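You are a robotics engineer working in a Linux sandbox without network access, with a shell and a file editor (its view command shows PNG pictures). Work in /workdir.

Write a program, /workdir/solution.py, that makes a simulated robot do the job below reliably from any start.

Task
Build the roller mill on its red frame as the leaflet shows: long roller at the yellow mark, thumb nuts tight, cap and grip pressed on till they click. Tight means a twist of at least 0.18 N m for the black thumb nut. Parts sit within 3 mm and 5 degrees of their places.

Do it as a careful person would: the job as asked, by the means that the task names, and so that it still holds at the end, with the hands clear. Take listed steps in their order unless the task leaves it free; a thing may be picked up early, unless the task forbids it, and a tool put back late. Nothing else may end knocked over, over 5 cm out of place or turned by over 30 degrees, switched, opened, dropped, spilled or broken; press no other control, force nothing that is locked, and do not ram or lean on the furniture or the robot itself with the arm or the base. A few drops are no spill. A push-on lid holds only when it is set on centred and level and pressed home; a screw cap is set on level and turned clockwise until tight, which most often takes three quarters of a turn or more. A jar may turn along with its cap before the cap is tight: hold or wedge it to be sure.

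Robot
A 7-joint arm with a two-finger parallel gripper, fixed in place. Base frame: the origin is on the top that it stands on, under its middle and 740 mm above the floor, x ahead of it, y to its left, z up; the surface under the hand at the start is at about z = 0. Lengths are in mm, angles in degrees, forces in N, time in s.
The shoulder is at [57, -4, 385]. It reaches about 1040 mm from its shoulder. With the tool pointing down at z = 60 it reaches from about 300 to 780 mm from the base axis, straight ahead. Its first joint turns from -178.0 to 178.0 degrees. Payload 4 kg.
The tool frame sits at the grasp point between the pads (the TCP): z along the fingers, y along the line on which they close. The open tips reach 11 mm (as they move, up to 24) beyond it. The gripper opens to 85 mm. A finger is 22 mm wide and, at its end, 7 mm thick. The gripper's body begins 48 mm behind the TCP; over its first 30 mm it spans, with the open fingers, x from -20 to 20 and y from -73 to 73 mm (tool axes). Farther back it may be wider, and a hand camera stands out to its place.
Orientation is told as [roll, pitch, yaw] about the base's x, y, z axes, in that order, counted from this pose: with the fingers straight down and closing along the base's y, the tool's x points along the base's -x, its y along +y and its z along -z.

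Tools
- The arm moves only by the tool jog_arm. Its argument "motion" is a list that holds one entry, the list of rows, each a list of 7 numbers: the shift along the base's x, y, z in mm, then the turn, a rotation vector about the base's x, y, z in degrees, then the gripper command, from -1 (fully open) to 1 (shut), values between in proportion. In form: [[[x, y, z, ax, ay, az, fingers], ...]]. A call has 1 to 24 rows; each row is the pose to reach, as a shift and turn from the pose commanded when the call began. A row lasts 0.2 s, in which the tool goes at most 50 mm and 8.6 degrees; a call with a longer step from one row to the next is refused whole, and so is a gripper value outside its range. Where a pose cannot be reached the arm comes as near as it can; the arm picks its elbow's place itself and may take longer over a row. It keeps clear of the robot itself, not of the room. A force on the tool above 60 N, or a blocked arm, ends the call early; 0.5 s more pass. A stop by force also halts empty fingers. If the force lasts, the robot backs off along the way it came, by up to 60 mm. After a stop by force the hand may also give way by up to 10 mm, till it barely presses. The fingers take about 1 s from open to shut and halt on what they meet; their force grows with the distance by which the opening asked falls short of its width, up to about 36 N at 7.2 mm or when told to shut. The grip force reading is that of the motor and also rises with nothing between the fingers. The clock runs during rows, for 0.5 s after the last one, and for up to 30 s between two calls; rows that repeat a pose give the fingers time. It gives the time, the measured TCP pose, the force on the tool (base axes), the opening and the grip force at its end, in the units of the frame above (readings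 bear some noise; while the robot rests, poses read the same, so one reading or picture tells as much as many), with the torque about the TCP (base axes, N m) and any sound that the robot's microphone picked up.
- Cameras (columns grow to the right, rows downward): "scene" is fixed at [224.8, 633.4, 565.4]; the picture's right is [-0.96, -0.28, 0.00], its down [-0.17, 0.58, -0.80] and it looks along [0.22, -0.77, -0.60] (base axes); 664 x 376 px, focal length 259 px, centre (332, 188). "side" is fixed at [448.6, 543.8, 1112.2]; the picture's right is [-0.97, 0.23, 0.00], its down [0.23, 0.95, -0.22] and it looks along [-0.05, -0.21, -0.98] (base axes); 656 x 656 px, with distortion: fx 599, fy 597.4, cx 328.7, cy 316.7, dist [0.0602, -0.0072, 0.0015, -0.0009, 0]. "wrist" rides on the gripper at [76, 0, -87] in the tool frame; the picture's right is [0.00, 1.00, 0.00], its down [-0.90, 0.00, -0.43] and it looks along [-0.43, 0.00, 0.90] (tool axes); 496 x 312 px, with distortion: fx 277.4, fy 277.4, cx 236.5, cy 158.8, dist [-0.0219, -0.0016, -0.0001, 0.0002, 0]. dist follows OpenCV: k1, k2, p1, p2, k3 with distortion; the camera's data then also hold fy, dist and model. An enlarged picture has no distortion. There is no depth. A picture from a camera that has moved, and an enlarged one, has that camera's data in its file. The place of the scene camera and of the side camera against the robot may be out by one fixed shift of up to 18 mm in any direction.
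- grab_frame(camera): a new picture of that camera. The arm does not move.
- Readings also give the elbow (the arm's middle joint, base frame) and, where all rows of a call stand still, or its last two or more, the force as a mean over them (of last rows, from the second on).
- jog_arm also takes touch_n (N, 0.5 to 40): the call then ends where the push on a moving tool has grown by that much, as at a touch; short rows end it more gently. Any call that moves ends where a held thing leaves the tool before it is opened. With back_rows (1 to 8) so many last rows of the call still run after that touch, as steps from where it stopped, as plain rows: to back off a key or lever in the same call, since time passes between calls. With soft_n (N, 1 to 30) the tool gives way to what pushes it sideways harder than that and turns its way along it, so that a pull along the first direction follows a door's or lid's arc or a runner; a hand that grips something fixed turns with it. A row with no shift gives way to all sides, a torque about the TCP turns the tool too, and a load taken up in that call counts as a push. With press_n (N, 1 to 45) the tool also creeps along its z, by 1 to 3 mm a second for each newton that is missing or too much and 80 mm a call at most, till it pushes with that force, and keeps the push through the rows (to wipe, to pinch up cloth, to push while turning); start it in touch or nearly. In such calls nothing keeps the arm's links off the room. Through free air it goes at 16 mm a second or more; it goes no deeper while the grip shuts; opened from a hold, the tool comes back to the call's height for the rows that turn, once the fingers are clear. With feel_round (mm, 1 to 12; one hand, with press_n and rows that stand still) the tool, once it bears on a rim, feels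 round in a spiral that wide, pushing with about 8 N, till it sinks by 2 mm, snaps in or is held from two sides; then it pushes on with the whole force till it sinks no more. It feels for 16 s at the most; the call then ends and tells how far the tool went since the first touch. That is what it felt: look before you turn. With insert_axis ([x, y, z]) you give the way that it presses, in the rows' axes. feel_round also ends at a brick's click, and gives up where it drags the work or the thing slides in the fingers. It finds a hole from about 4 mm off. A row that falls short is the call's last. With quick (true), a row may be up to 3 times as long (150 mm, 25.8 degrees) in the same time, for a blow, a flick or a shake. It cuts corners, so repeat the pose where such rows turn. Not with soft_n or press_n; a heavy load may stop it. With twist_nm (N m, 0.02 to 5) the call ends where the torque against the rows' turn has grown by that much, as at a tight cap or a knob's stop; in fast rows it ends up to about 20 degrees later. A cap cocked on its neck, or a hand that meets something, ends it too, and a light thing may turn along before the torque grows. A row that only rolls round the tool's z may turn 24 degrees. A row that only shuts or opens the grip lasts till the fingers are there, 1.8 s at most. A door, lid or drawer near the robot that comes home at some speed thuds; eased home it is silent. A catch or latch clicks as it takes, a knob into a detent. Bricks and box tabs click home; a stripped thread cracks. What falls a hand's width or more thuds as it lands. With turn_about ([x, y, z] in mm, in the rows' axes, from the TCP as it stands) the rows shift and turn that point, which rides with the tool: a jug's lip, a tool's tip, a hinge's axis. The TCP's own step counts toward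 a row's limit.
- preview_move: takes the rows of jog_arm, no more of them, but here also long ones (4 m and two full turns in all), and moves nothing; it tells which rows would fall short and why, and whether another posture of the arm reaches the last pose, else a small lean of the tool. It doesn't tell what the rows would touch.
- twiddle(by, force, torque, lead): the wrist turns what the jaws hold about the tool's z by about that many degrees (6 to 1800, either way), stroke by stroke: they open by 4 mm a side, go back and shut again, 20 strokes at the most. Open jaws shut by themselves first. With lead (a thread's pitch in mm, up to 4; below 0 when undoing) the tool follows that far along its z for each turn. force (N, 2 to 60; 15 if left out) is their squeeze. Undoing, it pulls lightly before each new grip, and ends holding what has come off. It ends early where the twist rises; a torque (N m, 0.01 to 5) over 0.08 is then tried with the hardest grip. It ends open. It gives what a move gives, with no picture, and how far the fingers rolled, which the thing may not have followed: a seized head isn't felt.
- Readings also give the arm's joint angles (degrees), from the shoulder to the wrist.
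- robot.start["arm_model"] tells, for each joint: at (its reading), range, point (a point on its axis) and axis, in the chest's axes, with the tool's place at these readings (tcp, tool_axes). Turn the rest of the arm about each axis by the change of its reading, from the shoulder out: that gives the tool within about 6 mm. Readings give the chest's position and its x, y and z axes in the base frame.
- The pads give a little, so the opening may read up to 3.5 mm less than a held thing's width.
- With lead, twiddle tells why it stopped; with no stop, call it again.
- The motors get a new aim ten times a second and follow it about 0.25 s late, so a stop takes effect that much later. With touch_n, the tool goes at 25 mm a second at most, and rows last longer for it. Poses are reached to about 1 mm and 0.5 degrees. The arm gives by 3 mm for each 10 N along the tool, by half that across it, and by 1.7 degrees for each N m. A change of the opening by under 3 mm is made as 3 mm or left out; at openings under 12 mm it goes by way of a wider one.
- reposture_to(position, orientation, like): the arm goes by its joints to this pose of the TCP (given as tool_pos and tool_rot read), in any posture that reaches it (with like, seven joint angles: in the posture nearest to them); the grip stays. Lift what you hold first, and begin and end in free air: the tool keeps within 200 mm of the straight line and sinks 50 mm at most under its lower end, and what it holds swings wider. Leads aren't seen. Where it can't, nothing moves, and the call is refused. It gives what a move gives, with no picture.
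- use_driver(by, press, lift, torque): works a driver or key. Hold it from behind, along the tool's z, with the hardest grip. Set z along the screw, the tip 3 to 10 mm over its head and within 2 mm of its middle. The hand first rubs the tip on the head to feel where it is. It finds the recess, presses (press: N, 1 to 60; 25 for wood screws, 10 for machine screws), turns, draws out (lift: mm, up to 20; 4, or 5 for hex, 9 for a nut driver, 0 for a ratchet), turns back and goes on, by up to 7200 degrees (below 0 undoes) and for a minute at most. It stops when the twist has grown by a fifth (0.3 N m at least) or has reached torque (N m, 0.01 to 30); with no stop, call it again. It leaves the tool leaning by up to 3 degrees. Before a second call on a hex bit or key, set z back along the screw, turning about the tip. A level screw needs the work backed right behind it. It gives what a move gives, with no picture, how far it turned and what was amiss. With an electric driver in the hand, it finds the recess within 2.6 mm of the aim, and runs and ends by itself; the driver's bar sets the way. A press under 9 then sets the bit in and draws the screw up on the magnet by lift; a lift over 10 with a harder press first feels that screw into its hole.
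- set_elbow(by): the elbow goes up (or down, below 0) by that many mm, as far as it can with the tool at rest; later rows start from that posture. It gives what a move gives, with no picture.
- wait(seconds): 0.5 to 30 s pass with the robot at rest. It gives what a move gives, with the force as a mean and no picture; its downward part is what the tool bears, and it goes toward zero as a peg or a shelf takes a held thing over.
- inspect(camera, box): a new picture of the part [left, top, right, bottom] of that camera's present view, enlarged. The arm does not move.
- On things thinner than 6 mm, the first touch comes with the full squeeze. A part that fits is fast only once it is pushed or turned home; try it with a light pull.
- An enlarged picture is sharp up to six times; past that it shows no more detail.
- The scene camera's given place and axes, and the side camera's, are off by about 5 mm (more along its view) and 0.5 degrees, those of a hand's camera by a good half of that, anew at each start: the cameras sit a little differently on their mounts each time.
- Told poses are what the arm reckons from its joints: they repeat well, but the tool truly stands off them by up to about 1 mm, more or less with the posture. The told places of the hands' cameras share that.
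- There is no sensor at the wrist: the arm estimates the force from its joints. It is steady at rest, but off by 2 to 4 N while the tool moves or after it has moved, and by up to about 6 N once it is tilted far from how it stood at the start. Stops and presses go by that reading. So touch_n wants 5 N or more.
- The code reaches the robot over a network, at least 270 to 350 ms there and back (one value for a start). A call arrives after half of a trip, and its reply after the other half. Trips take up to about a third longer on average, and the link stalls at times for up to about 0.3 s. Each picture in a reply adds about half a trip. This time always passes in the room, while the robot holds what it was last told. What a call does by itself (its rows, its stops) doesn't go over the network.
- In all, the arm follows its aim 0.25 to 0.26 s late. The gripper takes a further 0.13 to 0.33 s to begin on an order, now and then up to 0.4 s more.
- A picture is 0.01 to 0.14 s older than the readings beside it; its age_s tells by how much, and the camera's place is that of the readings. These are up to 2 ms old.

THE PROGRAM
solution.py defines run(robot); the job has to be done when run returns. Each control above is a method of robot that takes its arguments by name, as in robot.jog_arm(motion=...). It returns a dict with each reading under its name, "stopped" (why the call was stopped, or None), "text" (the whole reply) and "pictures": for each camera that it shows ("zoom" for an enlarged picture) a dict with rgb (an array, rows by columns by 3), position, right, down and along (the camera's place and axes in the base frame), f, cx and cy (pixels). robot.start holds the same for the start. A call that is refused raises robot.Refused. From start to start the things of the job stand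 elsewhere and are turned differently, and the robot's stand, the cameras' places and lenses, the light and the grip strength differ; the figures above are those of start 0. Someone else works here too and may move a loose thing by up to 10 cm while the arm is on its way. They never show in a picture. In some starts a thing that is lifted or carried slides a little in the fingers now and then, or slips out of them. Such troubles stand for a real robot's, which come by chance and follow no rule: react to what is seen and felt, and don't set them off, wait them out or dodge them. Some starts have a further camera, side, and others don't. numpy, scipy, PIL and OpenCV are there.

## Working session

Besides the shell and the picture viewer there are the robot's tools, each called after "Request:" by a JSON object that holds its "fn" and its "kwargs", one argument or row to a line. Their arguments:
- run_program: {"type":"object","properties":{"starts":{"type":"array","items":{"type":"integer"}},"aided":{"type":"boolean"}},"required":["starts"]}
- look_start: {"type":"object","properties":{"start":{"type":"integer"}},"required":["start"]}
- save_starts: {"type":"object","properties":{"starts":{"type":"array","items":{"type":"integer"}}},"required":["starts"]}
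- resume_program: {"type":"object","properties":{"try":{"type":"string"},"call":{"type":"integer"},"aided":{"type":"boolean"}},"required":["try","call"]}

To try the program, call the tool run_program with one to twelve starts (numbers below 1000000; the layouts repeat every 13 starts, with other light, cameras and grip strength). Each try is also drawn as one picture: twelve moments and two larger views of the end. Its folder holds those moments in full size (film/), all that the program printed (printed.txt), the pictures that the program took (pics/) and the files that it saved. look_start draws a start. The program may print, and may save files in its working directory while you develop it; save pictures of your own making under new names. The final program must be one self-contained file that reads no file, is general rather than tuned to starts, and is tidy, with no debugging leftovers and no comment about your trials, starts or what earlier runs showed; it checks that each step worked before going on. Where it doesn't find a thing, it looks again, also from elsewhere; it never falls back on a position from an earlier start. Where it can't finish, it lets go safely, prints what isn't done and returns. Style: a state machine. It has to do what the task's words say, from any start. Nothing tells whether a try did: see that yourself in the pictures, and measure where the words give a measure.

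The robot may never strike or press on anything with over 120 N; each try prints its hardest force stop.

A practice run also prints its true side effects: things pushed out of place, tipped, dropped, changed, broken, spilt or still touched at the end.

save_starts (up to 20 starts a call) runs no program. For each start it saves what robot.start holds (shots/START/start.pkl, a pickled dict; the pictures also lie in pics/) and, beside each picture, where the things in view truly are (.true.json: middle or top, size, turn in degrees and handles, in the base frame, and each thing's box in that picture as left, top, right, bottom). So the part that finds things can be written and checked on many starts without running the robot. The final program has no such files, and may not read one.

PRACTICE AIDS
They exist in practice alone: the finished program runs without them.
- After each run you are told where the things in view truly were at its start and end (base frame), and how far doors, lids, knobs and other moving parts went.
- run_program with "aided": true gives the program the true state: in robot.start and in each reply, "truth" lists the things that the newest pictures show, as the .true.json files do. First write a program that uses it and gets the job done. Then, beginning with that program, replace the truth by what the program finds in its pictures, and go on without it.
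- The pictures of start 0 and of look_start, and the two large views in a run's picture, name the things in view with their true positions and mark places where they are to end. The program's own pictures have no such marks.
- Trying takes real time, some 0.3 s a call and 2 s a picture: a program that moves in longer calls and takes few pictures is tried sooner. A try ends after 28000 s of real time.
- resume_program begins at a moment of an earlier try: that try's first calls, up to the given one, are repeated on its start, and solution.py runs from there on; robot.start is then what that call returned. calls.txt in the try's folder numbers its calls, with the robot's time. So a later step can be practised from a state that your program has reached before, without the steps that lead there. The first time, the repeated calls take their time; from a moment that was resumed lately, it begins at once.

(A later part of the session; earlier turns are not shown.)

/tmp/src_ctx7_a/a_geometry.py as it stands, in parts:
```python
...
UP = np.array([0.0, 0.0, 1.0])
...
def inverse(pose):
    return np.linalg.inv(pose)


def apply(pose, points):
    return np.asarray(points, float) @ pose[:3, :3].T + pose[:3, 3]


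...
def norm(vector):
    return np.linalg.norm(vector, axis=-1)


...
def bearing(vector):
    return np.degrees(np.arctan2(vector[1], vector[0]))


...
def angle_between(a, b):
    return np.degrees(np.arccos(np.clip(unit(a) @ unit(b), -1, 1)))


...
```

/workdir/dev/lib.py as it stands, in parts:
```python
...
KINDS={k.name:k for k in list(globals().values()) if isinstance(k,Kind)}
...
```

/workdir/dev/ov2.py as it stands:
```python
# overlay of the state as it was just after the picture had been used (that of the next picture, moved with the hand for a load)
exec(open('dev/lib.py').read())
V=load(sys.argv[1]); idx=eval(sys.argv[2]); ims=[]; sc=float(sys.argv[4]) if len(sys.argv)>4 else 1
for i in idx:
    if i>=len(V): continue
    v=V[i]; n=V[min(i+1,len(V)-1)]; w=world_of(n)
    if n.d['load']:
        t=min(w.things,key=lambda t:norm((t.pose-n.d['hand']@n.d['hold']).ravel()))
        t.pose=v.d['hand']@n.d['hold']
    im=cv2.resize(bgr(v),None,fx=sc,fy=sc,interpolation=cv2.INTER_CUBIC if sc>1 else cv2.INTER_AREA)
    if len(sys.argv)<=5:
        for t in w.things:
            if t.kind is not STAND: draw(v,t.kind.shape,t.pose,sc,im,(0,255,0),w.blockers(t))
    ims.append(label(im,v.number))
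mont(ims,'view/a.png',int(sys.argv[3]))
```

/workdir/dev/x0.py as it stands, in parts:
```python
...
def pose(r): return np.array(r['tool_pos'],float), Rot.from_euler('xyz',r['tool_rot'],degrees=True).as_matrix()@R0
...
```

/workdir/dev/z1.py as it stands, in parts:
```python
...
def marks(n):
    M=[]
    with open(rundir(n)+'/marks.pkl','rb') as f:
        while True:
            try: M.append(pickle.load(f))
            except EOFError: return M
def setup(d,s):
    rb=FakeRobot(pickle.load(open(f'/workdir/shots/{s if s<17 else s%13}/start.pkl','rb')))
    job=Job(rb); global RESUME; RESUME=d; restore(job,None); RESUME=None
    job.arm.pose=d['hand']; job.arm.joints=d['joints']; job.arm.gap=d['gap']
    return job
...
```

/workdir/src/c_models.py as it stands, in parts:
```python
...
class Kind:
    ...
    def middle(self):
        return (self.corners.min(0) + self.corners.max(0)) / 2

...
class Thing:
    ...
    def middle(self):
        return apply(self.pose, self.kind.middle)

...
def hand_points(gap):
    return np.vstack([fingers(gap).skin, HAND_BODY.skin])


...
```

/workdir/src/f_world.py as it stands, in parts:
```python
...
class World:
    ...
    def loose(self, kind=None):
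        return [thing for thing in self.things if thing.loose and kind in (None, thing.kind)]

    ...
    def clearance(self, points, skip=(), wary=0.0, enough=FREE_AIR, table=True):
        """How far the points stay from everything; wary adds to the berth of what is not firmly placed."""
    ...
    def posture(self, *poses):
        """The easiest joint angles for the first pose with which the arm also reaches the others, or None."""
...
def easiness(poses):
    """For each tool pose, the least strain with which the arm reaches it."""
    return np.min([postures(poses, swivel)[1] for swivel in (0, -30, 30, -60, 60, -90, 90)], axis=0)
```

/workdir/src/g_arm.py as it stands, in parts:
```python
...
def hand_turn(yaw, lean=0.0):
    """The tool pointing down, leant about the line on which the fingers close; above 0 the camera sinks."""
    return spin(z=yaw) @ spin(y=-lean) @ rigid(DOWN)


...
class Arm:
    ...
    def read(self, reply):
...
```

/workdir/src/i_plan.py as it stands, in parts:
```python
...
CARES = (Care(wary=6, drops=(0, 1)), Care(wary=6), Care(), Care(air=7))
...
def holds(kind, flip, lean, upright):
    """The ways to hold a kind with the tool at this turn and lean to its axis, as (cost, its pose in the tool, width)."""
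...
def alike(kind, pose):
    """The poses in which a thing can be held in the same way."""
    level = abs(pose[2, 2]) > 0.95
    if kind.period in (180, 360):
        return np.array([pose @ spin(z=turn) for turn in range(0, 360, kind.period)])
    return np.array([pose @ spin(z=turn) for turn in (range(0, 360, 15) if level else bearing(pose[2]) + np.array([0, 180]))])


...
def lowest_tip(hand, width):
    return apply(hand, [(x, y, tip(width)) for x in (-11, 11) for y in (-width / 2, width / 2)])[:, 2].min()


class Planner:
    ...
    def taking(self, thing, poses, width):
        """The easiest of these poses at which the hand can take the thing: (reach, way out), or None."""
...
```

```bash
cd /workdir && sed -n '860,931p' runs/031_start16/log.txt | cut -c1-170 | grep -v "STATE"; sed -n '979,1000p' runs/031_start16/log.txt | cut -c1-170
```

```text
[1235]   plan thumb nut [192.74 360.53   8.08] tilt 0.0 lean 0.0 direct Care(wary=6, room=0.8, air=18.0, drops=(0, 1))
[1236]    read 1468.0 [373.  269.7 214.2] F [-0.2 -0.1 -1.4] gap 41.2  
[1236]   travel 2 legs to [192.74 360.53  76.81] [ 48.76  49.15 -30.   118.2   54.79  27.57  14.07] [[203.0, 379.0, 102.0]]
[1237]    read 1471.5 [202.3 379.5 101.6] F [ 1.1  0.9 -0.4] gap 41.2  
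[1237]    read 1473.1 [192.7 360.2  76.6] F [ 1.2  0.8 -0.1] gap 41.2  
[1238]    read 1474.5 [193.  360.5  76.8] F [1.2 0.7 0.1] gap 41.2  
[1238]   upended 0.35 as it is 0.63
[1238]   refit 193 thumb nut match 0.63 by [-0.76 -0.9  -0.01] [-0. -0.  0.]
[1239]    read 1476.3 [192.4 359.4  76.7] F [0.9 0.8 0.3] gap 41.2  
[1240]    read 1479.8 [191.7 359.6  28.7] F [-0.2 -0.7  2.4] gap 41.2  
[1240]    read 1482.2 [191.8 359.5  29. ] F [ 0.1 -0.8  2.4] gap 27.9  
[1241]    read 1484.5 [192.3 359.4  52.9] F [ 0.1  0.7 -1. ] gap 0.0 stopped in row 6: the held thing left the tool; the commanded pose is now the measured one stopped in
[1241] TROUBLE the part slipped out of the fingers
[1241]    read 1485.9 [192.1 359.4  52.8] F [ 0.1  0.9 -1.1] gap 0.0  
[1242]    read 1489.4 [192.1 359.6 100.8] F [-0.2 -0.3 -1.8] gap 0.0  
[1243]    read 1492.3 [192.1 359.5 100.7] F [-0.1  0.1 -1.8] gap 85.2  
[1244]   travel 1 legs to [190.82 366.48 357.74] [ 64.9    7.39   0.   109.42  -8.54  53.63  39.6 ] []
[1244]    read 1495.3 [236.1 346.6 217.1] F [ 0.2 -0.7 -0.7] gap 85.2  
[1245]    read 1497.9 [191.4 365.9 357.8] F [ 0.5 -0.2 -1.3] gap 85.2  
[1245]    read 1499.2 [191.4 365.9 357.4] F [ 0.3 -0.1 -1.3] gap 85.2  
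[1247]   identify 195 [ 36.84 480.15  10.  ] [('thumb nut', 0, 0.12), ('thumb nut', 180, 0.1), ('thumb nut', 90, 0.07)]
[1248]   identify 196 [191.68 358.62  10.  ] [('thumb nut', 0, 0.62), ('thumb nut', 90, 0.03), ('thumb nut', 90, 0.02)]
[1248] found thumb nut [192.08 359.21   8.05] 0.0
[1249]   plan thumb nut [192.08 359.21   8.05] tilt 0.0 lean 0.0 direct Care(wary=6, room=0.8, air=18.0, drops=(0, 1))
[1249]    read 1504.8 [191.4 365.9 357.4] F [ 0.5 -0.2 -1.3] gap 42.0  
[1250]   travel 1 legs to [192.08 359.21  76.78] [ 48.76  49.09 -30.   118.48  55.11  27.43  13.69] []
[1250]    read 1507.7 [246.9 347.7 206.8] F [-0.2 -1.  -0.4] gap 42.0  
[1251]    read 1510.3 [191.9 359.5  77. ] F [ 0.8 -0.4  0.1] gap 42.0  
[1251]    read 1511.7 [192.3 359.   77. ] F [ 0.7 -0.6  0.4] gap 42.0  
[1252]   upended 0.35 as it is 0.64
[1252]   refit 197 thumb nut match 0.64 by [-0.56  0.04 -0.  ] [-0. -0.  0.]
[1252]    read 1513.4 [192.3 359.   76.9] F [ 0.6 -0.5  0.5] gap 42.0  
[1253]    read 1516.7 [191.4 359.1  28.5] F [-1.2  0.   1.6] gap 42.0  
[1253]    read 1519.0 [191.5 359.1  28.8] F [-1.2 -0.1  2.1] gap 27.2  
[1254]    read 1521.0 [191.6 358.9  53. ] F [-0.5  0.4 -0.7] gap 27.2  
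[1255]    read 1522.5 [191.4 358.9  52.7] F [-0.8  0.3 -0.7] gap 27.2  
[1255]   load 198 thumb nut match 0.7 by [-0.01  0.04  0.18] [ 0.34 -0.31  0.  ] gap 27.2 F -0.7
[1256]   travel 3 legs to [457.93 269.95 193.2 ] [ 34.42  37.22   0.    96.52   0.58  46.42 -65.24] [[202.0, 378.0, 78.0], [425.0, 303.0, 223.0]]
[1258]    read 1525.8 [201.8 379.   77.9] F [-0.2 -0.8 -1.5] gap 27.2  
[1259]    read 1529.4 [349.4 333.1 145.6] F [-1.4 -0.2 -0.3] gap 0.0 the held thing left the tool; the commanded pose is now the measured one heard: thud
[1259] TROUBLE the part slipped out of the fingers
[1260]    read 1530.8 [349.1 332.9 144.3] F [-1.2  0.  -0.1] gap 0.0  
[1261]    read 1533.8 [349.1 332.8 144.3] F [-1.  -0.1 -0.4] gap 85.2  
[1261]   travel 1 legs to [354.95 337.65 357.74] [ 50.34  13.76   0.   101.31   2.67  53.15 -11.72] []
[1262]    read 1536.2 [355.1 338.  358.3] F [-0.7 -0.6 -2.7] gap 85.2  
[1262]    read 1537.5 [355.4 337.8 357.5] F [-0.8 -0.6 -2.8] gap 85.2  
[1264]   travel 1 legs to [335.58 124.7  357.74] [ 20.22  -5.26   0.   122.43  -5.15  51.64  22.58] []
[1265]    read 1541.4 [335.5 124.1 357.5] F [ 0.2  1.1 -1.1] gap 85.2  
[1265]    read 1542.8 [335.7 124.4 357.5] F [ 0.7  1.5 -1.1] gap 85.2  
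[1267]   travel 1 legs to [633.79 312.85 350.21] [25.78 33.16  0.   76.65 -8.27 46.16 18.68] []
[1267]    read 1546.8 [633.6 313.4 350.4] F [-1.5 -0.2 -0.7] gap 85.2  
[1268]    read 1548.2 [633.6 313.  350.7] F [-1.6 -0.5 -0.7] gap 85.2  
[1270]   travel 1 legs to [ -3.66 366.31 357.74] [ 43.1   10.62 -60.   111.39   6.93  51.96  14.52] []
[1271]    read 1552.1 [288.9 461.7 367.7] F [ 0.3  1.1 -1.2] gap 85.2  
[1271]    read 1554.5 [ -3.7 366.1 357.3] F [-0.2  1.  -1.1] gap 85.2  
[1272]    read 1555.8 [ -3.2 366.6 357.4] F [-0.4  0.8 -1.1] gap 85.2  
[1273]   identify 203 [ 34.85 479.94  10.  ] [('thumb nut', 90, 0.17), ('thumb nut', 90, 0.12), ('thumb nut', 90, 0.1)]
[1274]   identify 204 [-167.67  357.41   10.  ] [('thumb nut', 90, 0.46), ('thumb nut', 90, 0.29), ('thumb nut', 0, 0.17)]
[1275]   travel 1 legs to [-96.7  334.65 364.33] [ 68.12   4.28 -30.   116.94 -26.17  50.23  77.49] []
[1276]    read 1563.4 [-96.3 334.7 364.3] F [ 0.8  0.9 -0.9] gap 85.2  
[1276]    read 1564.7 [-96.2 334.7 364.3] F [ 0.7  0.8 -0.9] gap 85.2  
[1280]   second look 204 205 thumb nut [-166.05  359.76   14.11] tilt 90.0 score 0.52 from 0.46
[1280] found thumb nut [-166.05  359.76   14.11] 90.0
[1389]   plan thumb nut [-166.05  359.76   14.11] tilt 90.0 lean 20.0 direct Care(wary=0.0, room=0.8, air=7, drops=(0, 1, 2.5, 4))
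[1389] STATE DRAG thumb nut at the other side
[1391]    read 1820.7 [457.2 268.7 193.1] F [-0.3  0.2 -1.8] gap 0.0  
[1391]   travel 1 legs to [-160.23  365.58   78.59] [ 89.03  55.72 -30.   102.42  11.21  35.59 106.29] []
[1393]    read 1829.3 [-160.2  366.    78.2] F [ 0.7  1.9 -0.4] gap 0.0  
[1393]    read 1831.2 [-160.1  365.7   59.7] F [0.7 0.  1.9] gap 0.0  
[1394]    read 1834.2 [-160.1  365.4   51.6] F [1.  0.7 3.8] gap 0.0  
[1395]    read 1836.3 [-140.3  365.6   50. ] F [-1.9  0.5  0.3] gap 0.0  
[1395]    read 1838.2 [-139.6  365.6   70.3] F [-0.1 -0.8 -1. ] gap 0.0  
[1396]    read 1841.0 [-140.3  365.8  106.5] F [ 1.3  0.7 -0.5] gap 0.0  
[1396] STATE FIND_PARTS thumb nut at the other side
[1396]    read 1843.9 [-140.4  365.6  106.2] F [ 1.3  0.7 -0.6] gap 85.2  
[1397]   travel 1 legs to [-76.48 334.67 350.21] [ 64.55   5.36 -30.   118.94 -26.96  48.97  82.37] []
[1397]    read 1847.3 [-76.2 334.4 350.5] F [-0.6  1.8 -1.3] gap 85.2  
[1398]    read 1848.7 [-76.  334.4 350.1] F [-0.5  1.7 -1. ] gap 85.2  
[1399]   identify 214 [-155.8   359.18   10.  ] [('thumb nut', 90, 0.51), ('thumb nut', 90, 0.44), ('thumb nut', 180, 0.15)]
[1399]   travel 2 legs to [-125.84  526.7   329.51] [ 95.49  51.87 -30.    46.42  14.21  98.12 -37.11] [[-76.0, 379.0, 350.0]]
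[1400]    read 1852.1 [-76.3 379.5 350.4] F [ 0.2  0.4 -0.4] gap 85.2  
[1401]    read 1856.2 [-112.4  459.4  362.6] F [0.1 0.7 0.3] gap 85.2  
[1401]    read 1860.1 [-125.6  526.4  330.1] F [-0.8  0.  -0.3] gap 85.2  
[1402]    read 1861.6 [-125.5  526.4  329.7] F [-0.7 -0.1 -0.3] gap 85.2  
[1405]   second look 214 215 thumb nut [-155.79  360.44   14.08] tilt 90.0 score 0.52 from 0.51
```

```bash
cd /workdir && L=$(grep -n "  plan bearing" runs/031_start36/log.txt | head -1 | cut -d: -f1); sed -n "$L,+110p" runs/031_start36/log.txt | grep -v "STATE\|gap 8[45]" | cut -c1-170 | head -70
```

```text
[596]   plan bearing plate [386.57  96.95   5.89] tilt 0.0 lean 0.0 direct Care(wary=6, room=0.8, air=18.0, drops=(0, 1))
[597]    read 754.8 [321.7 221.7 234.8] F [1.4 2.  0.6] gap 69.0  
[597]   travel 2 legs to [386.57  96.95  69.47] [ -5.15  48.84 -30.   126.35  69.11  23.76 -85.37] [[354.0, 190.0, 235.0]]
[598]    read 756.6 [353.7 189.3 235.4] F [ 0.9  0.9 -0.6] gap 69.0  
[599]    read 759.9 [386.3  96.7  69.4] F [ 1.9  0.3 -1. ] gap 69.0  
[599]    read 761.2 [386.6  96.7  69.6] F [ 1.7  0.5 -1.3] gap 69.0  
[600]   refit 119 bearing plate match 0.87 by [ 0.31 -0.24  0.02] [ 0.    0.   -0.03]
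[600]    read 763.0 [386.6  96.7  69.6] F [ 1.7  0.7 -1.3] gap 69.0  
[601]    read 766.3 [386.5  96.8  21.4] F [ 0.2 -0.8 -0.2] gap 69.0  
[602]    read 768.6 [386.7  96.9  21.5] F [ 0.1 -0.5 -0.4] gap 56.2  
[603]    read 770.8 [387.3  96.6  43.4] F [-0.1  1.2 -0.3] gap 5.5 stopped in row 6: the held thing left the tool; the commanded pose is now the measured one stopped in r
[603] TROUBLE the part slipped out of the fingers
[603]    read 772.1 [387.3  96.5  43.4] F [ 0.6  1.1 -0.9] gap 0.0  
[605]    read 778.0 [387.3  96.7 138.5] F [ 1.5 -1.4 -0.4] gap 0.0  
[606]    read 783.6 [387.3  96.6 234. ] F [1.7 0.3 0.5] gap 0.0  
[607]    read 784.9 [387.5  96.2 241.3] F [ 0.1 -0.4 -0.5] gap 0.0  
[608]   travel 1 legs to [393.48  95.2  357.5 ] [ 19.48   0.92   0.   116.65   5.1   51.21 -22.29] []
[614]   identify 121 [381.06  95.38  10.  ] [('bearing plate', 0, 0.88), ('bearing plate', 0, 0.88), ('bearing plate', 90, 0.07)]
[614] found bearing plate [386.78  95.85   6.14] 0.0
[615]   plan bearing plate [386.78  95.85   6.14] tilt 0.0 lean 7.5 direct Care(wary=6, room=0.8, air=18.0, drops=(0, 1))
[616]    read 800.3 [393.2  95.2 357.1] F [ 2.5 -1.7  0.6] gap 69.0  
[616]   travel 1 legs to [395.11  95.58  70.22] [ 14.09  45.61   0.   118.43  -5.21  23.26 -11.03] []
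[617]    read 803.5 [395.   95.6  70. ] F [ 1.8  0.7 -0.5] gap 69.0  
[617]    read 804.9 [395.1  95.5  70. ] F [ 1.6  0.5 -0.5] gap 69.0  
[618]   refit 122 bearing plate match 0.85 by [ 0.45  0.17 -0.04] [ 0.    0.   -0.15]
[618]    read 806.7 [395.1  95.4  70. ] F [0.9 1.3 0.8] gap 69.0  
[619]    read 810.2 [389.6  96.1  22.8] F [ 1.   0.9 -0.3] gap 69.0  
[620]    read 812.4 [389.6  96.1  22.7] F [1.5 0.2 0.6] gap 56.2  
[621]    read 814.8 [389.5  95.6  46.9] F [ 1.   0.9 -2.9] gap 56.2  
[622]    read 816.1 [389.4  95.7  46.6] F [ 1.1  0.9 -2.8] gap 56.2  
[623]   load 123 bearing plate match 0.81 by [0.15 0.02 0.44] [-0.04 -0.29 -0.14] gap 56.2 F -2.8
[625]   travel 2 legs to [392.53 219.63 222.62] [ 30.57  29.59   0.   105.12  -4.73  51.55 -27.56] [[412.0, 102.0, 157.0]]
[627]    read 819.4 [412.3 102.8 156.7] F [ 0.5  0.6 -3. ] gap 56.2  
[627]    read 821.3 [401.8 195.  209.2] F [1.5 0.5 0.7] gap 30.0 the held thing left the tool; the commanded pose is now the measured one 
[627] TROUBLE the part slipped out of the fingers
[628]    read 822.6 [401.9 194.  207.8] F [0.2 1.1 0.6] gap 0.0  
[629]    read 825.6 [401.6 193.7 244. ] F [ 1.4 -0.5 -1.1] gap 0.0  
[630]   travel 1 legs to [405.77 192.68 357.5 ] [ 34.4    8.22   0.   108.47   8.39  53.65 -38.8 ] []
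[638]   identify 125 [411.02 130.43  10.  ] [('bearing plate', 90, 0.83), ('bearing plate', 0, 0.61), ('bearing plate', 90, 0.06)]
[638] found bearing plate [400.54 181.21  41.57] 90.0
[641]   plan bearing plate [400.54 181.21  41.57] tilt 90.0 lean 0.0 direct Care(wary=0.0, room=0.8, air=7, drops=(0, 1, 2.5, 4))
[642]    read 840.5 [406.3 192.2 356.9] F [-0.2  0.2  0. ] gap 0.0  
[643]   travel 1 legs to [400.54 181.21 117.63] [  6.94  42.86 -30.   117.46  41.92  30.6   37.43] []
[644]    read 845.8 [400.3 181.4 117.6] F [ 2.1 -0.1 -0.4] gap 0.0  
[645]    read 847.8 [400.5 180.9  97.7] F [ 1.9 -0.6  1.1] gap 0.0  
[646]    read 850.7 [400.4 180.8  89.2] F [1.3 0.1 0.7] gap 0.0  
[647]    read 856.2 [360.7 112.   89.1] F [ 1.8  1.1 -1.1] gap 0.0  
[648]    read 858.3 [360.4 111.5 108.9] F [ 0.   1.  -0.6] gap 0.0  
[649]    read 864.0 [360.4 111.9 202.3] F [ 2.  -0.1  1.8] gap 0.0  
[650]    read 866.9 [360.2 111.8 241.8] F [-0.1 -1.1  0.3] gap 0.0  
[651]   travel 1 legs to [364.56 116.05 357.5 ] [ 12.49   0.04   0.   117.54 -10.82  54.74  53.18] []
[662]   identify 127 [409.58 130.94  10.  ] [('bearing plate', 0, 0.64), ('bearing plate', 0, 0.64), ('bearing plate', 90, 0.06)]
[662] found bearing plate [408.47 144.91   6.07] 0.0
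[672]   plan bearing plate [408.47 144.91   6.07] tilt 0.0 lean 0.0 direct Care(wary=0.0, room=0.8, air=7, drops=(0, 1, 2.5, 4))
[674]    read 885.8 [364.4 115.8 357.5] F [ 0.8  0.2 -0.7] gap 0.0  
[674]   travel 2 legs to [408.47 144.91  60.14] [ 43.61  49.67  30.   121.04 -60.67  25.93 -55.11] [[409.0, 100.0, 90.0]]
[677]    read 892.6 [408.2  99.8  90.4] F [ 1.8  1.5 -0.8] gap 0.0  
[677]    read 894.0 [408.5 145.   59.2] F [0.9 0.3 1.2] gap 0.0  
[678]    read 896.2 [408.5 144.4  46.5] F [1.4 0.9 1.1] gap 0.0 stopped in row 5: the force on the tool changed by as much as was asked; the commanded pose now lies on th
[680]    read 901.6 [352.3  88.4  45.9] F [ 1.3 -0.6  0.1] gap 0.0  
[680]    read 903.7 [351.9  88.2  65.7] F [ 2.2 -0.8 -0.7] gap 0.0  
[682]    read 909.5 [352.1  88.  160.5] F [ 0.7 -0.9  0.1] gap 0.0  
[683]    read 914.4 [351.5  88.2 239.7] F [ 0.4  0.3 -0.2] gap 0.0  
[684]   travel 1 legs to [357.11  84.89 357.5 ] [ 24.31  -2.62   0.   120.11  10.3   54.3  -49.73] []
[693]   identify 129 [409.83 131.18  10.  ] [('bearing plate', 90, 0.85), ('bearing plate', 0, 0.77), ('bearing plate', 90, 0.0)]
[693] found bearing plate [399.83 173.06  28.01] 90.0
[696]   plan bearing plate [399.83 173.06  28.01] tilt 90.0 lean 0.0 direct Care(wary=0.0, room=0.8, air=7, drops=(0, 1, 2.5, 4))
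[698]    read 938.0 [357.6  84.7 357.4] F [1.3 2.  0.2] gap 0.0  
[698]   travel 1 legs to [399.83 173.06 104.08] [  5.87  44.69 -30.   118.53  46.51  28.99 -10.86] []
[699]    read 941.4 [399.8 173.2 103.7] F [ 0.6  0.3 -1. ] gap 0.0  
```

View /workdir/runs/031_start36/film.png

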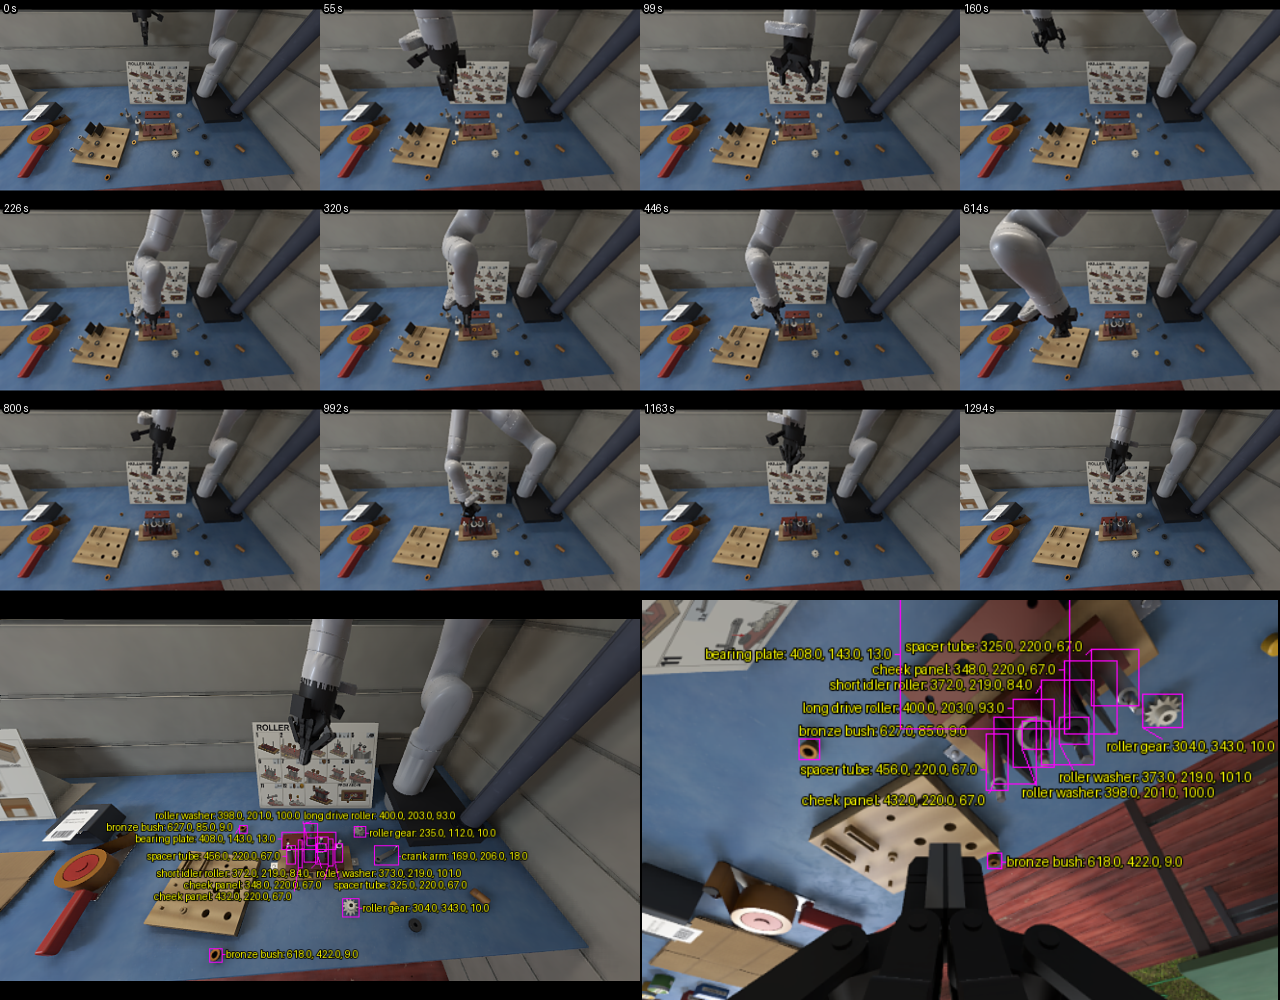

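```bash
cd /workdir && L=$(grep -n "  plan thumb" runs/031_start38/log.txt | head -1 | cut -d: -f1); sed -n "$L,+150p" runs/031_start38/log.txt | grep -v "STATE\|gap 8[45]\|settle\|travel" | grep -v "   read.*[0-9]  $" | cut -c1-200 | head -48
```

```text
[767]   plan thumb nut [193.96 276.43   8.1 ] tilt 0.0 lean 0.0 direct Care(wary=6, room=0.8, air=18.0, drops=(0, 1))
[771]   upended 0.35 as it is 0.64
[771]   refit 163 thumb nut match 0.64 by [-0.24  0.41  0.01] [-0. -0. -0.]
[775]   load 164 thumb nut match 0.66 by [ 0.21 -0.04  0.26] [-0.03  0.34  0.  ] gap 27.5 F -2.2
[783]   load 165 thumb nut match 0.63 by [-0.04 -0.06  0.11] [ 0.06  0.19 -0.  ] gap 27.5 F 0.3
[784]   mill 166 match 0.73 by [ 0.19 -1.35  1.38] -0.17 z 106.09
[784]   sight 167 frame match 0.03 by [-0.04  0.12  0.  ] 0.0
[790]   lowered to [0.02 0.31 9.12] above 6.5 F [-3.  -1.4  4.7]
[795]    read 1160.8 [457.3 220.5 152.2] F [-2.3 -0.1 -0.5] gap 27.5 stopped in row 2: it sank and bears again, or is held from two sides; the commanded pose is now the measured one the tool went sinc
[795]   lowered to [1.31 3.18 5.02] above 6.5 F [-1.7 -0.1 -3.1]
[822]    read 1225.5 [455.6 220.6 152.2] F [ 0.5 -1.8 -1.5] gap 41.2  fingers rolled: 870.0 | strokes: 6
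[822]   nut now at [-0.85  3.45  5.03] 870.0
[846]    read 1287.7 [457.1 220.4 150.7] F [-2.4 -0.1 -0.1] gap 41.2  fingers rolled: 720.0 | strokes: 5
[846]   nut now at [0.9  3.2  3.52] 1590.0
[875]    read 1350.0 [456.5 220.8 148.7] F [-0.9 -1.2 -1. ] gap 41.2  fingers rolled: 720.0 | strokes: 5
[875]   nut now at [0.45 3.29 1.52] 2310.0
[891]    read 1374.5 [456.6 220.7 149.1] F [-2.5 -0.6 -2.1] gap 41.2 the twist at the wrist rose to the torque asked for fingers rolled: 21.0 | strokes: 2
[891]   nut now at [1.   3.25 1.93] 2400.0
[893]   check 169 thumb nut match 0.1 by [ 0.21  0.12 -0.1 ] [ 0.01 -0.   -0.  ]
[896]   mill 170 match 0.88 by [ 0.3   1.53 -1.6 ] -0.05 z 104.49
[896]   check 171 thumb nut match 0.18 by [ 0.05 -0.24  0.01] [0.   0.02 0.  ]
[898]   mill 172 match 0.71 by [-0.45 -0.72 -0.6 ] 0.3 z 103.89
[899]   check 173 thumb nut match 0.17 by [0.44 0.54 0.  ] [ 0.03 -0.    0.  ]
[899] TROUBLE the thumb nut at the marked side does not sit in its place
[904]   identify 176 [ 637.51 -153.9    10.  ] [('thumb nut', 90, 0.08), ('thumb nut', 90, 0.05), ('thumb nut', 180, 0.0)]
[928]   identify 184 [ 635.71 -156.17   10.  ] [('thumb nut', 90, 0.12), ('thumb nut', 0, 0.07), ('thumb nut', 90, 0.0)]
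[933]   no route to [-133.69  -45.75  348.8 ] [ 91.79  -6.11 -60.   126.47 -25.37  74.86 139.79]
[947]   no route to [-133.69 -105.75  348.8 ] [100.45 -12.24 -60.   128.24 -32.96  75.08 134.92]
[950]   REFUSED [ 24.5   6.5  -2.9 110.7 -11.3  56.   58.4] -> [ -15.72  -10.44    0.    134.83   22.04   89.88 -151.2 ]
[950]   REFUSED [ 24.5   6.5  -2.9 110.7 -11.3  56.   58.4] -> [ -22.14  -24.93  -30.    139.56   11.26   94.95 -144.23]
[955]   identify 188 [-213.49  209.78   10.  ] [('thumb nut', 90, 0.12), ('thumb nut', 90, 0.1)]
[956]   identify 189 [-208.5   -43.65   10.  ] [('thumb nut', 90, 0.13), ('thumb nut', 90, 0.03), ('thumb nut', 180, 0.02)]
[971]   no route to [ -40.59 -147.69  384.17] [-100.45  -28.27  -30.    140.42   29.15   65.14  -99.41]
[974]   REFUSED [ 54.3  18.3  29.3 107.8   4.5  75.9 -53.8] -> [  45.78   16.78   60.    123.07   16.9    93.97 -146.71]
[995]   no route to [-106.39   76.32  417.79] [-103.76  -28.74   30.    126.49   32.56   96.27 -132.82]
[1013]   no route to [-101.73   42.88  410.31] [111.19 -24.68 -30.   120.08 -12.17  81.81 142.89]
[1021]   REFUSED [-19.6 -30.8  -0.2 111.5  10.  110.7  42.1] -> [-18.75 -31.4    0.   122.68   9.48 100.38  39.5 ]
[1023]   REFUSED [ 12.2 -21.2  -0.4 104.7   2.  111.    7.9] -> [  -9.59  -21.72    0.    141.19   18.62   96.3  -154.38]
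[1027]   no route to [-105.58 -123.54  348.02] [-106.03  -13.06   30.    127.72    7.23   63.81  152.18]
[1030]   REFUSED [  5.2   6.4 -43.2 111.7  -3.2 104.1  66.9] -> [ -5.17  35.08 -90.   118.76  -8.29  97.11 124.87]
[1037]   REFUSED [  60.2   25.7   59.4  110.1    0.3  107.9 -152.5] -> [  58.22   14.71   60.    124.91    9.28   98.3  -156.  ]
```

```bash
cd /workdir && export OMP_NUM_THREADS=1; grep -h "sight.*frame" runs/031_start*/log.txt | awk '{printf "%s ", $6}' | fold -w 200; echo; grep -h "  mill " runs/031_start38/log.txt | cut -c1-80 | head -24; python dev/ov2.py 31_38 "[166,167,168,169,171,173]" 3 1
```

```text
0.82 0.67 0.75 0.79 0.81 0.82 0.78 0.0 0.65 0.62 0.67 0.72 0.8 0.66 0.84 0.82 0.93 0.63 0.75 0.69 0.68 0.77 0.79 0.86 0.82 0.0 0.77 0.54 0.79 0.77 0.76 0.77 0.78 0.72 0.8 0.83 0.82 0.77 0.0 0.78 0.69 
0.76 0.75 0.81 0.79 0.0 0.69 0.5 0.7 0.73 0.76 0.76 0.77 0.79 0.8 0.84 0.0 0.64 0.49 0.78 0.68 0.76 0.8 0.82 0.73 0.0 0.54 0.6 0.81 0.74 0.73 0.78 0.85 0.79 0.73 0.0 0.74 0.42 0.68 0.74 0.73 0.78 0.83
 0.82 0.69 0.77 0.69 0.64 0.84 0.73 0.75 0.0 0.75 0.55 0.66 0.76 0.78 0.77 0.86 0.88 0.84 0.0 0.03 0.04 0.05 0.04 0.05 0.04 0.05 0.03 
[416]   mill 62 match 0.79 by [ 0.27 -0.04 -0.22] -0.06 z 0.14
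[433]   mill 69 match 0.86 by [-0.06  0.14 -0.07] 0.04 z 0.07
[460]   mill 76 match 0.77 by [-0.13 -0.2   0.27] 0.08 z 0.34
[468]   mill 80 match 0.77 by [-0.53  0.19 -0.1 ] -0.07 z 0.24
[472]   mill 82 match 0.76 by [ 0.73 -0.23 -0.05] 0.02 z 0.19
[483]   mill 87 match 0.79 by [ 0.09 -0.13 -0.04] 0.04 z 0.15
[507]   mill 94 match 0.8 by [-0.02  0.11 -0.1 ] -0.09 z 0.05
[533]   mill 101 match 0.8 by [-0.26  0.23  0.09] 0.03 z 0.13
[555]   mill 108 match 0.81 by [0.18 0.21 0.31] 0.01 z 0.45
[579]   mill 115 match 0.83 by [ 0.1  -0.4  -0.17] 0.07 z 0.28
[605]   mill 122 match 0.83 by [ 0.22  0.54 -0.09] 0.0 z 0.19
[630]   mill 129 match 0.78 by [-0.32 -0.45  0.12] -0.05 z 0.31
[658]   mill 136 match 0.81 by [-0.61  0.49 -0.16] -0.09 z 0.14
[693]   mill 145 match 0.0 by [0. 0. 0.] -0.0 z 0.14
[721]   mill 152 match 0.74 by [-0.24 -0.62  0.54] -0.77 z 104.69
[753]   mill 159 match 0.89 by [-0.36 -0.26  0.03] -0.49 z 104.72
[784]   mill 166 match 0.73 by [ 0.19 -1.35  1.38] -0.17 z 106.09
[896]   mill 170 match 0.88 by [ 0.3   1.53 -1.6 ] -0.05 z 104.49
[898]   mill 172 match 0.71 by [-0.45 -0.72 -0.6 ] 0.3 z 103.89
[1305]   mill 246 match 0.73 by [ 0.02 -0.43  1.61] -0.3 z 105.5
[2068]   mill 425 match 0.75 by [ 0.39 -0.42  0.88] 0.0 z 106.38
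[2405]   mill 508 match 0.77 by [ 0.16 -0.28  0.5 ] 0.07 z 106.88
[2456]   mill 512 match 0.76 by [-0.18  0.12  0.07] 0.05 z 106.95
[2702]   mill 585 match 0.78 by [ 0.24 -0.37  0.19] -0.02 z 107.14
```

View /workdir/view/a.png

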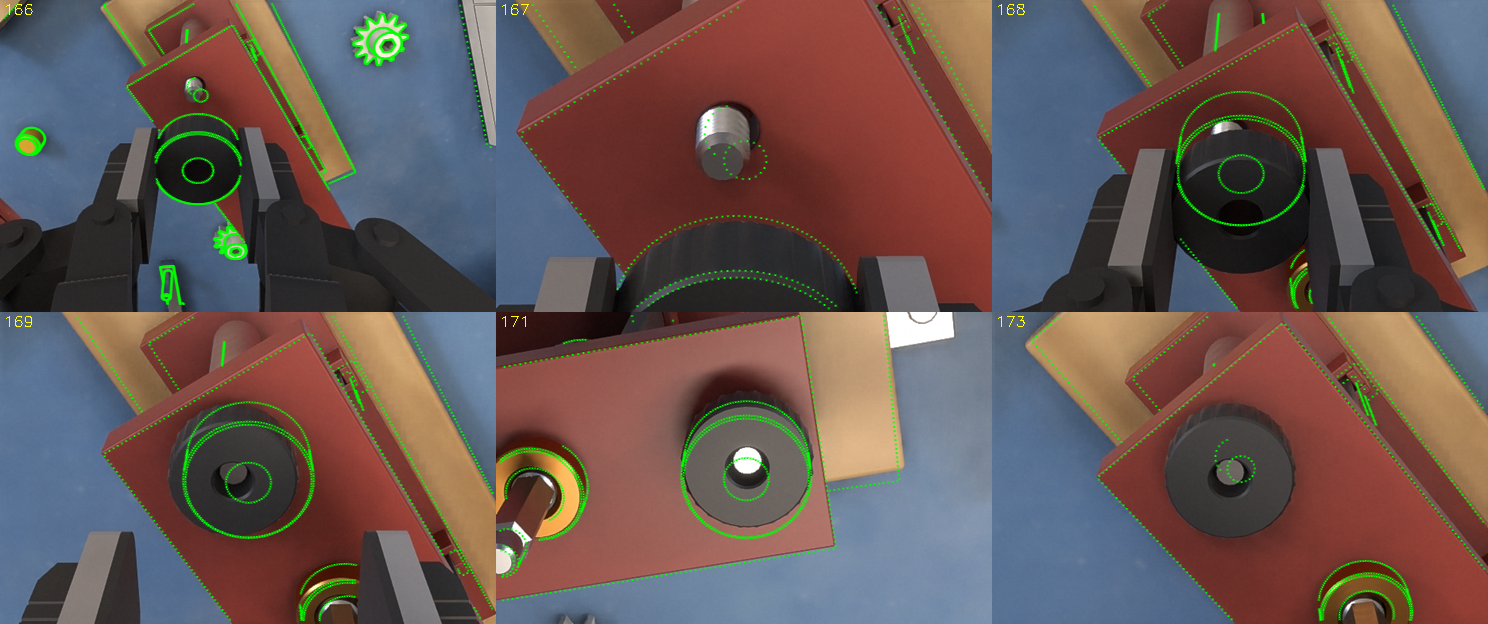

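```bash
cd /workdir && for d in runs/028_* runs/029_* runs/031_*; do awk -v d=${d#runs/} '/STATE/{st=$3; $1=$2=$3=""; nm=$0} /   read/{l=$0} /TROUBLE the part slipped/{split(l,a,"[][]"); print d, st, nm, "at", a[4]}' $d/log.txt; done; grep -h -B1 "TROUBLE the cheek panel" runs/031_*/log.txt | grep check | cut -c1-130; echo; grep -h "check.*cheek" runs/031_start2[07]/log.txt runs/031_start30/log.txt| cut -c1-130
```

```text
031_start16 TAKE    thumb nut at the marked side at 192.3 359.4  52.9
031_start16 FIT    thumb nut at the marked side at 349.4 333.1 145.6
031_start20 FIT    bearing plate at 157.7 339.8  99.5
031_start20 FIT    gear on the long roller at 304.4 362.6 143.2
031_start20 FIT    gear on the short roller at 119.7 359.5 104.7
031_start26 FIT    upper bush on the short roller at 453.  104.  134.8
031_start27 TAKE    grip at 172.9 376.6  52.6
031_start30 FIT    thumb nut at the marked side at 114.3 359.7  73.2
031_start36 TAKE    bearing plate at 387.3  96.6  43.4
031_start36 FIT    bearing plate at 401.8 195.  209.2
031_start37 FIT    cheek panel at the other side at 516.8 295.  155.2
031_start37 TAKE    upper bush on the long roller at 381.8 307.2  59.3
[581]   check 107 cheek panel match 0.71 by [-2.07 -0.46  0.59] [-0.04  3.28 -0.06]
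[442]   check 81 cheek panel match 0.84 by [-1.63  1.69 -0.23] [-0.   -3.23 -0.08]
[349]   check 68 cheek panel match 0.83 by [-1.84  0.01 -0.26] [-0.09 -2.83 -0.14]
[372]   check 79 cheek panel match 0.84 by [-2.11  0.1  -0.28] [-0.08 -3.12 -0.04]
[362]   check 68 cheek panel match 0.83 by [-1.77  0.09 -0.25] [-0.04 -2.71 -0.13]
[741]   check 138 cheek panel match 0.79 by [-1.38 -0.46  0.33] [-0.32 -3.35  0.08]
[474]   check 83 cheek panel match 0.84 by [-2.04  0.03 -0.02] [-0.07 -3.04 -0.04]

[369]   check 68 cheek panel match 0.86 by [-0.04  0.12 -0.64] [0.01 0.24 0.16]
[393]   check 75 cheek panel match 0.87 by [-0.16  0.08 -0.23] [-0.03  0.12 -0.3 ]
[564]   check 118 cheek panel match 0.79 by [-0.08 -0.51 -0.32] [ 0.06 -0.15  0.28]
[564]   check 119 cheek panel match 0.67 by [ 2.29  0.17 -0.06] [ 0.05 -3.96 -0.37]
[568]   check 121 cheek panel match 0.69 by [ 0.09 -0.29 -0.19] [-0.08 -0.12 -0.44]
[391]   check 66 cheek panel match 0.84 by [ 0.19 -0.55 -0.36] [-0.01  0.15 -0.15]
[415]   check 73 cheek panel match 0.65 by [0.02 0.19 0.2 ] [0.03 0.2  0.01]
[630]   check 116 cheek panel match 0.64 by [0.42 0.1  0.09] [-0.08  0.2   0.17]
[631]   check 117 cheek panel match 0.87 by [ 0.26 -0.04 -0.49] [-0.   -0.23 -0.13]
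[396]   check 71 cheek panel match 0.83 by [ 0.    0.29 -0.63] [-0.02  0.21  0.09]
[417]   check 78 cheek panel match 0.87 by [-0.1  -0.1  -0.38] [-0.    0.12 -0.13]
[597]   check 122 cheek panel match 0.65 by [ 0.1  -0.23  0.35] [ 0.03  0.13 -0.1 ]
[598]   check 123 cheek panel match 0.83 by [-0.36 -0.39 -0.54] [ 0.01 -0.04  0.17]
```

```bash
cd /workdir && export OMP_NUM_THREADS=1; grep -h "plan grip" runs/0{13,15,16,17,18,19,20}_start{8,21}/log.txt 2>/dev/null | sed 's/Care(wary=//' | cut -c1-120 | head -8; grep -h "found grip" runs/0*_start{8,21,34}/log.txt | awk '!s[$0]++' | head -5; cat > dev/z2.py <<'EOF'
# why can a thing not be taken: count the stages at which poses fail
exec(open('dev/z1.py').read().split("if __name__")[0])
name=sys.argv[1]; M=marks(name); s=int(name.split('_')[1]); kind=KINDS[sys.argv[2]]
i=next(i for i,d in enumerate(M) if d['state']=='DRAG' and kind.name in d['step'])-1
job=setup(M[i],s); w=job.world; pl=job.planner; th=w.loose(kind)[0]; print(th.middle, bearing(th.pose[:3,2]), w.walls, [(t.kind.name,t.middle.round()) for t in w.things if t is not th and norm(t.middle-th.middle)<150])
pl.care=CARES[-1]; pl.taken=(th,)
for lean in np.arange(-180,180,7.5):
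  for src in alike(kind,th.pose):
    l=angle_between((src@hand_turn(0,lean))[:3,2],-UP)
    if l>61: continue
    H=[h for h in holds(kind,0,lean,False) if lowest_tip(src@inverse(h[1]),h[2])>1.25][:12]
    if not H: print(lean,'no hold'); continue
    P=np.array([src@inverse(h[1]) for h in H]); wd=H[0][2]
    e=easiness(P); cl=[w.clearance(apply(p,hand_points(round(wd+8))),(th,),0,30) for p in P]; k=int(np.argmax(cl))
    print(f"lean {lean:6.1f} tool lean {l:3.0f} toward {bearing(-P[k][:3,2]):5.0f} cam {bearing(P[k][:3,0]):5.0f} ease {e[k]:5.1f} clear {cl[k]:6.1f} posture {w.posture(P[k]) is not None} take {pl.taking(th,P,wd) is not None}")
EOF
python dev/z2.py 31_34 grip
```

```text
[52] found grip [-10.57 242.81  10.93] 90.0
[62] found grip [-10.47 243.83  11.02] 90.0
[256] found grip [-11.43 243.24  11.  ] 90.0
[1039] found grip [-10.88 244.51  11.05] 90.0
[1062] found grip [-10.9  244.66  10.99] 90.0
[-11.43 243.24  11.  ] -4.462361298599386 [[   0.      1.      0.    238.09]
 [   1.     -0.      0.    288.86]
 [  -1.      0.     -0.   1108.09]] []
lean -150.0 tool lean  60 toward   176 cam    -4 ease   8.0 clear  -50.6 posture False take False
lean -142.5 tool lean  53 toward   176 cam    -4 ease   7.0 clear  -31.6 posture False take False
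lean -135.0 tool lean  45 toward   176 cam    -4 ease   6.2 clear  -20.0 posture False take False
lean -127.5 tool lean  38 toward   176 cam    -4 ease   6.0 clear  -21.3 posture True take False
lean -120.0 tool lean  30 toward   176 cam    -4 ease   6.0 clear  -27.3 posture True take False
lean -112.5 tool lean  23 toward   176 cam    -4 ease   6.4 clear  -24.8 posture False take False
lean -105.0 tool lean  15 toward   176 cam    -4 ease   6.3 clear  -24.6 posture False take False
lean  -97.5 tool lean   8 toward   176 cam    -4 ease   6.7 clear  -20.7 posture False take False
lean  -90.0 tool lean   0 toward   176 cam    -4 ease   4.1 clear  -17.3 posture False take False
lean  -82.5 tool lean   7 toward    -4 cam    -4 ease   inf clear  -19.8 posture False take False
lean  -75.0 tool lean  15 toward    -4 cam    -4 ease   inf clear  -20.0 posture False take False
lean  -67.5 tool lean  22 toward    -4 cam    -4 ease   inf clear  -20.4 posture False take False
lean  -60.0 tool lean  30 toward    -4 cam    -4 ease   3.8 clear  -20.4 posture True take False
lean  -52.5 tool lean  37 toward    -4 cam    -4 ease   2.9 clear  -20.4 posture True take False
lean  -45.0 tool lean  45 toward    -4 cam    -4 ease   2.0 clear  -20.0 posture True take False
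lean  -37.5 tool lean  52 toward    -4 cam    -4 ease   1.1 clear  -20.3 posture True take False
lean  -30.0 tool lean  60 toward    -4 cam    -4 ease   0.8 clear  -20.4 posture False take False
lean   30.0 tool lean  60 toward    -4 cam   176 ease   2.8 clear  -19.3 posture False take False
lean   37.5 tool lean  52 toward    -4 cam   176 ease   2.7 clear  -20.3 posture True take False
lean   45.0 tool lean  45 toward    -4 cam   176 ease   3.5 clear  -20.0 posture True take False
lean   52.5 tool lean  37 toward    -4 cam   176 ease   4.3 clear  -20.4 posture True take False
lean   60.0 tool lean  30 toward    -4 cam   176 ease   6.2 clear  -20.4 posture True take False
lean   67.5 tool lean  22 toward    -4 cam   176 ease   inf clear  -20.4 posture False take False
lean   75.0 tool lean  15 toward    -4 cam   176 ease   inf clear  -20.0 posture False take False
lean   82.5 tool lean   7 toward    -4 cam   176 ease   inf clear  -19.8 posture False take False
lean   90.0 tool lean   0 toward   176 cam   176 ease   8.0 clear  -17.3 posture False take False
lean   97.5 tool lean   8 toward   176 cam   176 ease   4.3 clear  -20.7 posture False take False
lean  105.0 tool lean  15 toward   176 cam   176 ease   3.3 clear  -24.6 posture False take False
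lean  112.5 tool lean  23 toward   176 cam   176 ease   3.1 clear  -24.8 posture False take False
lean  120.0 tool lean  30 toward   176 cam   176 ease   2.9 clear  -27.3 posture True take False
lean  127.5 tool lean  38 toward   176 cam   176 ease   2.8 clear  -21.3 posture True take False
lean  135.0 tool lean  45 toward   176 cam   176 ease   3.0 clear  -20.0 posture False take False
lean  142.5 tool lean  53 toward   176 cam   176 ease   3.8 clear  -31.6 posture False take False
lean  150.0 tool lean  60 toward   176 cam   176 ease   4.7 clear  -50.6 posture False take False
```

```bash
cd /workdir && export OMP_NUM_THREADS=1; cat dev/ov2.py; python dev/ov2.py 31_34 "[183,185]" 2 1.3; cat > /tmp/gr.py <<'EOF'
exec(open('/workdir/dev/z1.py').read().split("if __name__")[0])
for n in sorted(glob.glob('/workdir/runs/0[23]*_start*')):
    try: M=marks(os.path.basename(n).replace('start',''))
    except Exception as e: continue
    d=next((d for d in M if d['state']=='PLAN'),None)
    if d is None: continue
    s=int(n.split('start')[1]); print(os.path.basename(n),s%13,[(nm,p[:3,3].round().tolist()) for nm,p,l in d['things'] if l and norm(p[:3,3]-(0,200,0))<150])
EOF
python /tmp/gr.py | sort -k2 -n | awk '!s[$2]++' | cut -c1-220
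```

```text
# overlay of the state as it was just after the picture had been used (that of the next picture, moved with the hand for a load)
exec(open('dev/lib.py').read())
V=load(sys.argv[1]); idx=eval(sys.argv[2]); ims=[]; sc=float(sys.argv[4]) if len(sys.argv)>4 else 1
for i in idx:
    if i>=len(V): continue
    v=V[i]; n=V[min(i+1,len(V)-1)]; w=world_of(n)
    if n.d['load']:
        t=min(w.things,key=lambda t:norm((t.pose-n.d['hand']@n.d['hold']).ravel()))
        t.pose=v.d['hand']@n.d['hold']
    im=cv2.resize(bgr(v),None,fx=sc,fy=sc,interpolation=cv2.INTER_CUBIC if sc>1 else cv2.INTER_AREA)
    if len(sys.argv)<=5:
        for t in w.things:
            if t.kind is not STAND: draw(v,t.kind.shape,t.pose,sc,im,(0,255,0),w.blockers(t))
    ims.append(label(im,v.number))
mont(ims,'view/a.png',int(sys.argv[3]))
028_start13 0 [('gear', [-14.0, 263.0, -0.0]), ('grip', [87.0, 308.0, 11.0]), ('crank', [-96.0, 201.0, -0.0])]
021_start1 1 [('gear', [64.0, 307.0, 0.0])]
021_start2 2 [('crank', [-31.0, 318.0, 0.0])]
029_start16 3 [('grip', [133.0, 231.0, 11.0])]
021_start4 4 [('gear', [1.0, 287.0, -0.0])]
029_start18 5 []
028_start19 6 [('crank', [71.0, 241.0, 0.0]), ('grip', [9.0, 218.0, 11.0])]
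021_start7 7 [('bearing plate', [90.0, 301.0, -0.0]), ('gear', [-61.0, 325.0, -0.0])]
020_start8 8 [('bearing plate', [-71.0, 309.0, 0.0]), ('grip', [-30.0, 245.0, 11.0])]
029_start22 9 [('thumb nut', [82.0, 297.0, -0.0]), ('grip', [-5.0, 310.0, 11.0])]
031_start36 10 [('thumb nut', [122.0, 268.0, 0.0])]
031_start37 11 [('thumb nut', [48.0, 313.0, -0.0])]
031_start38 12 [('thumb nut', [74.0, 315.0, -0.0])]
```

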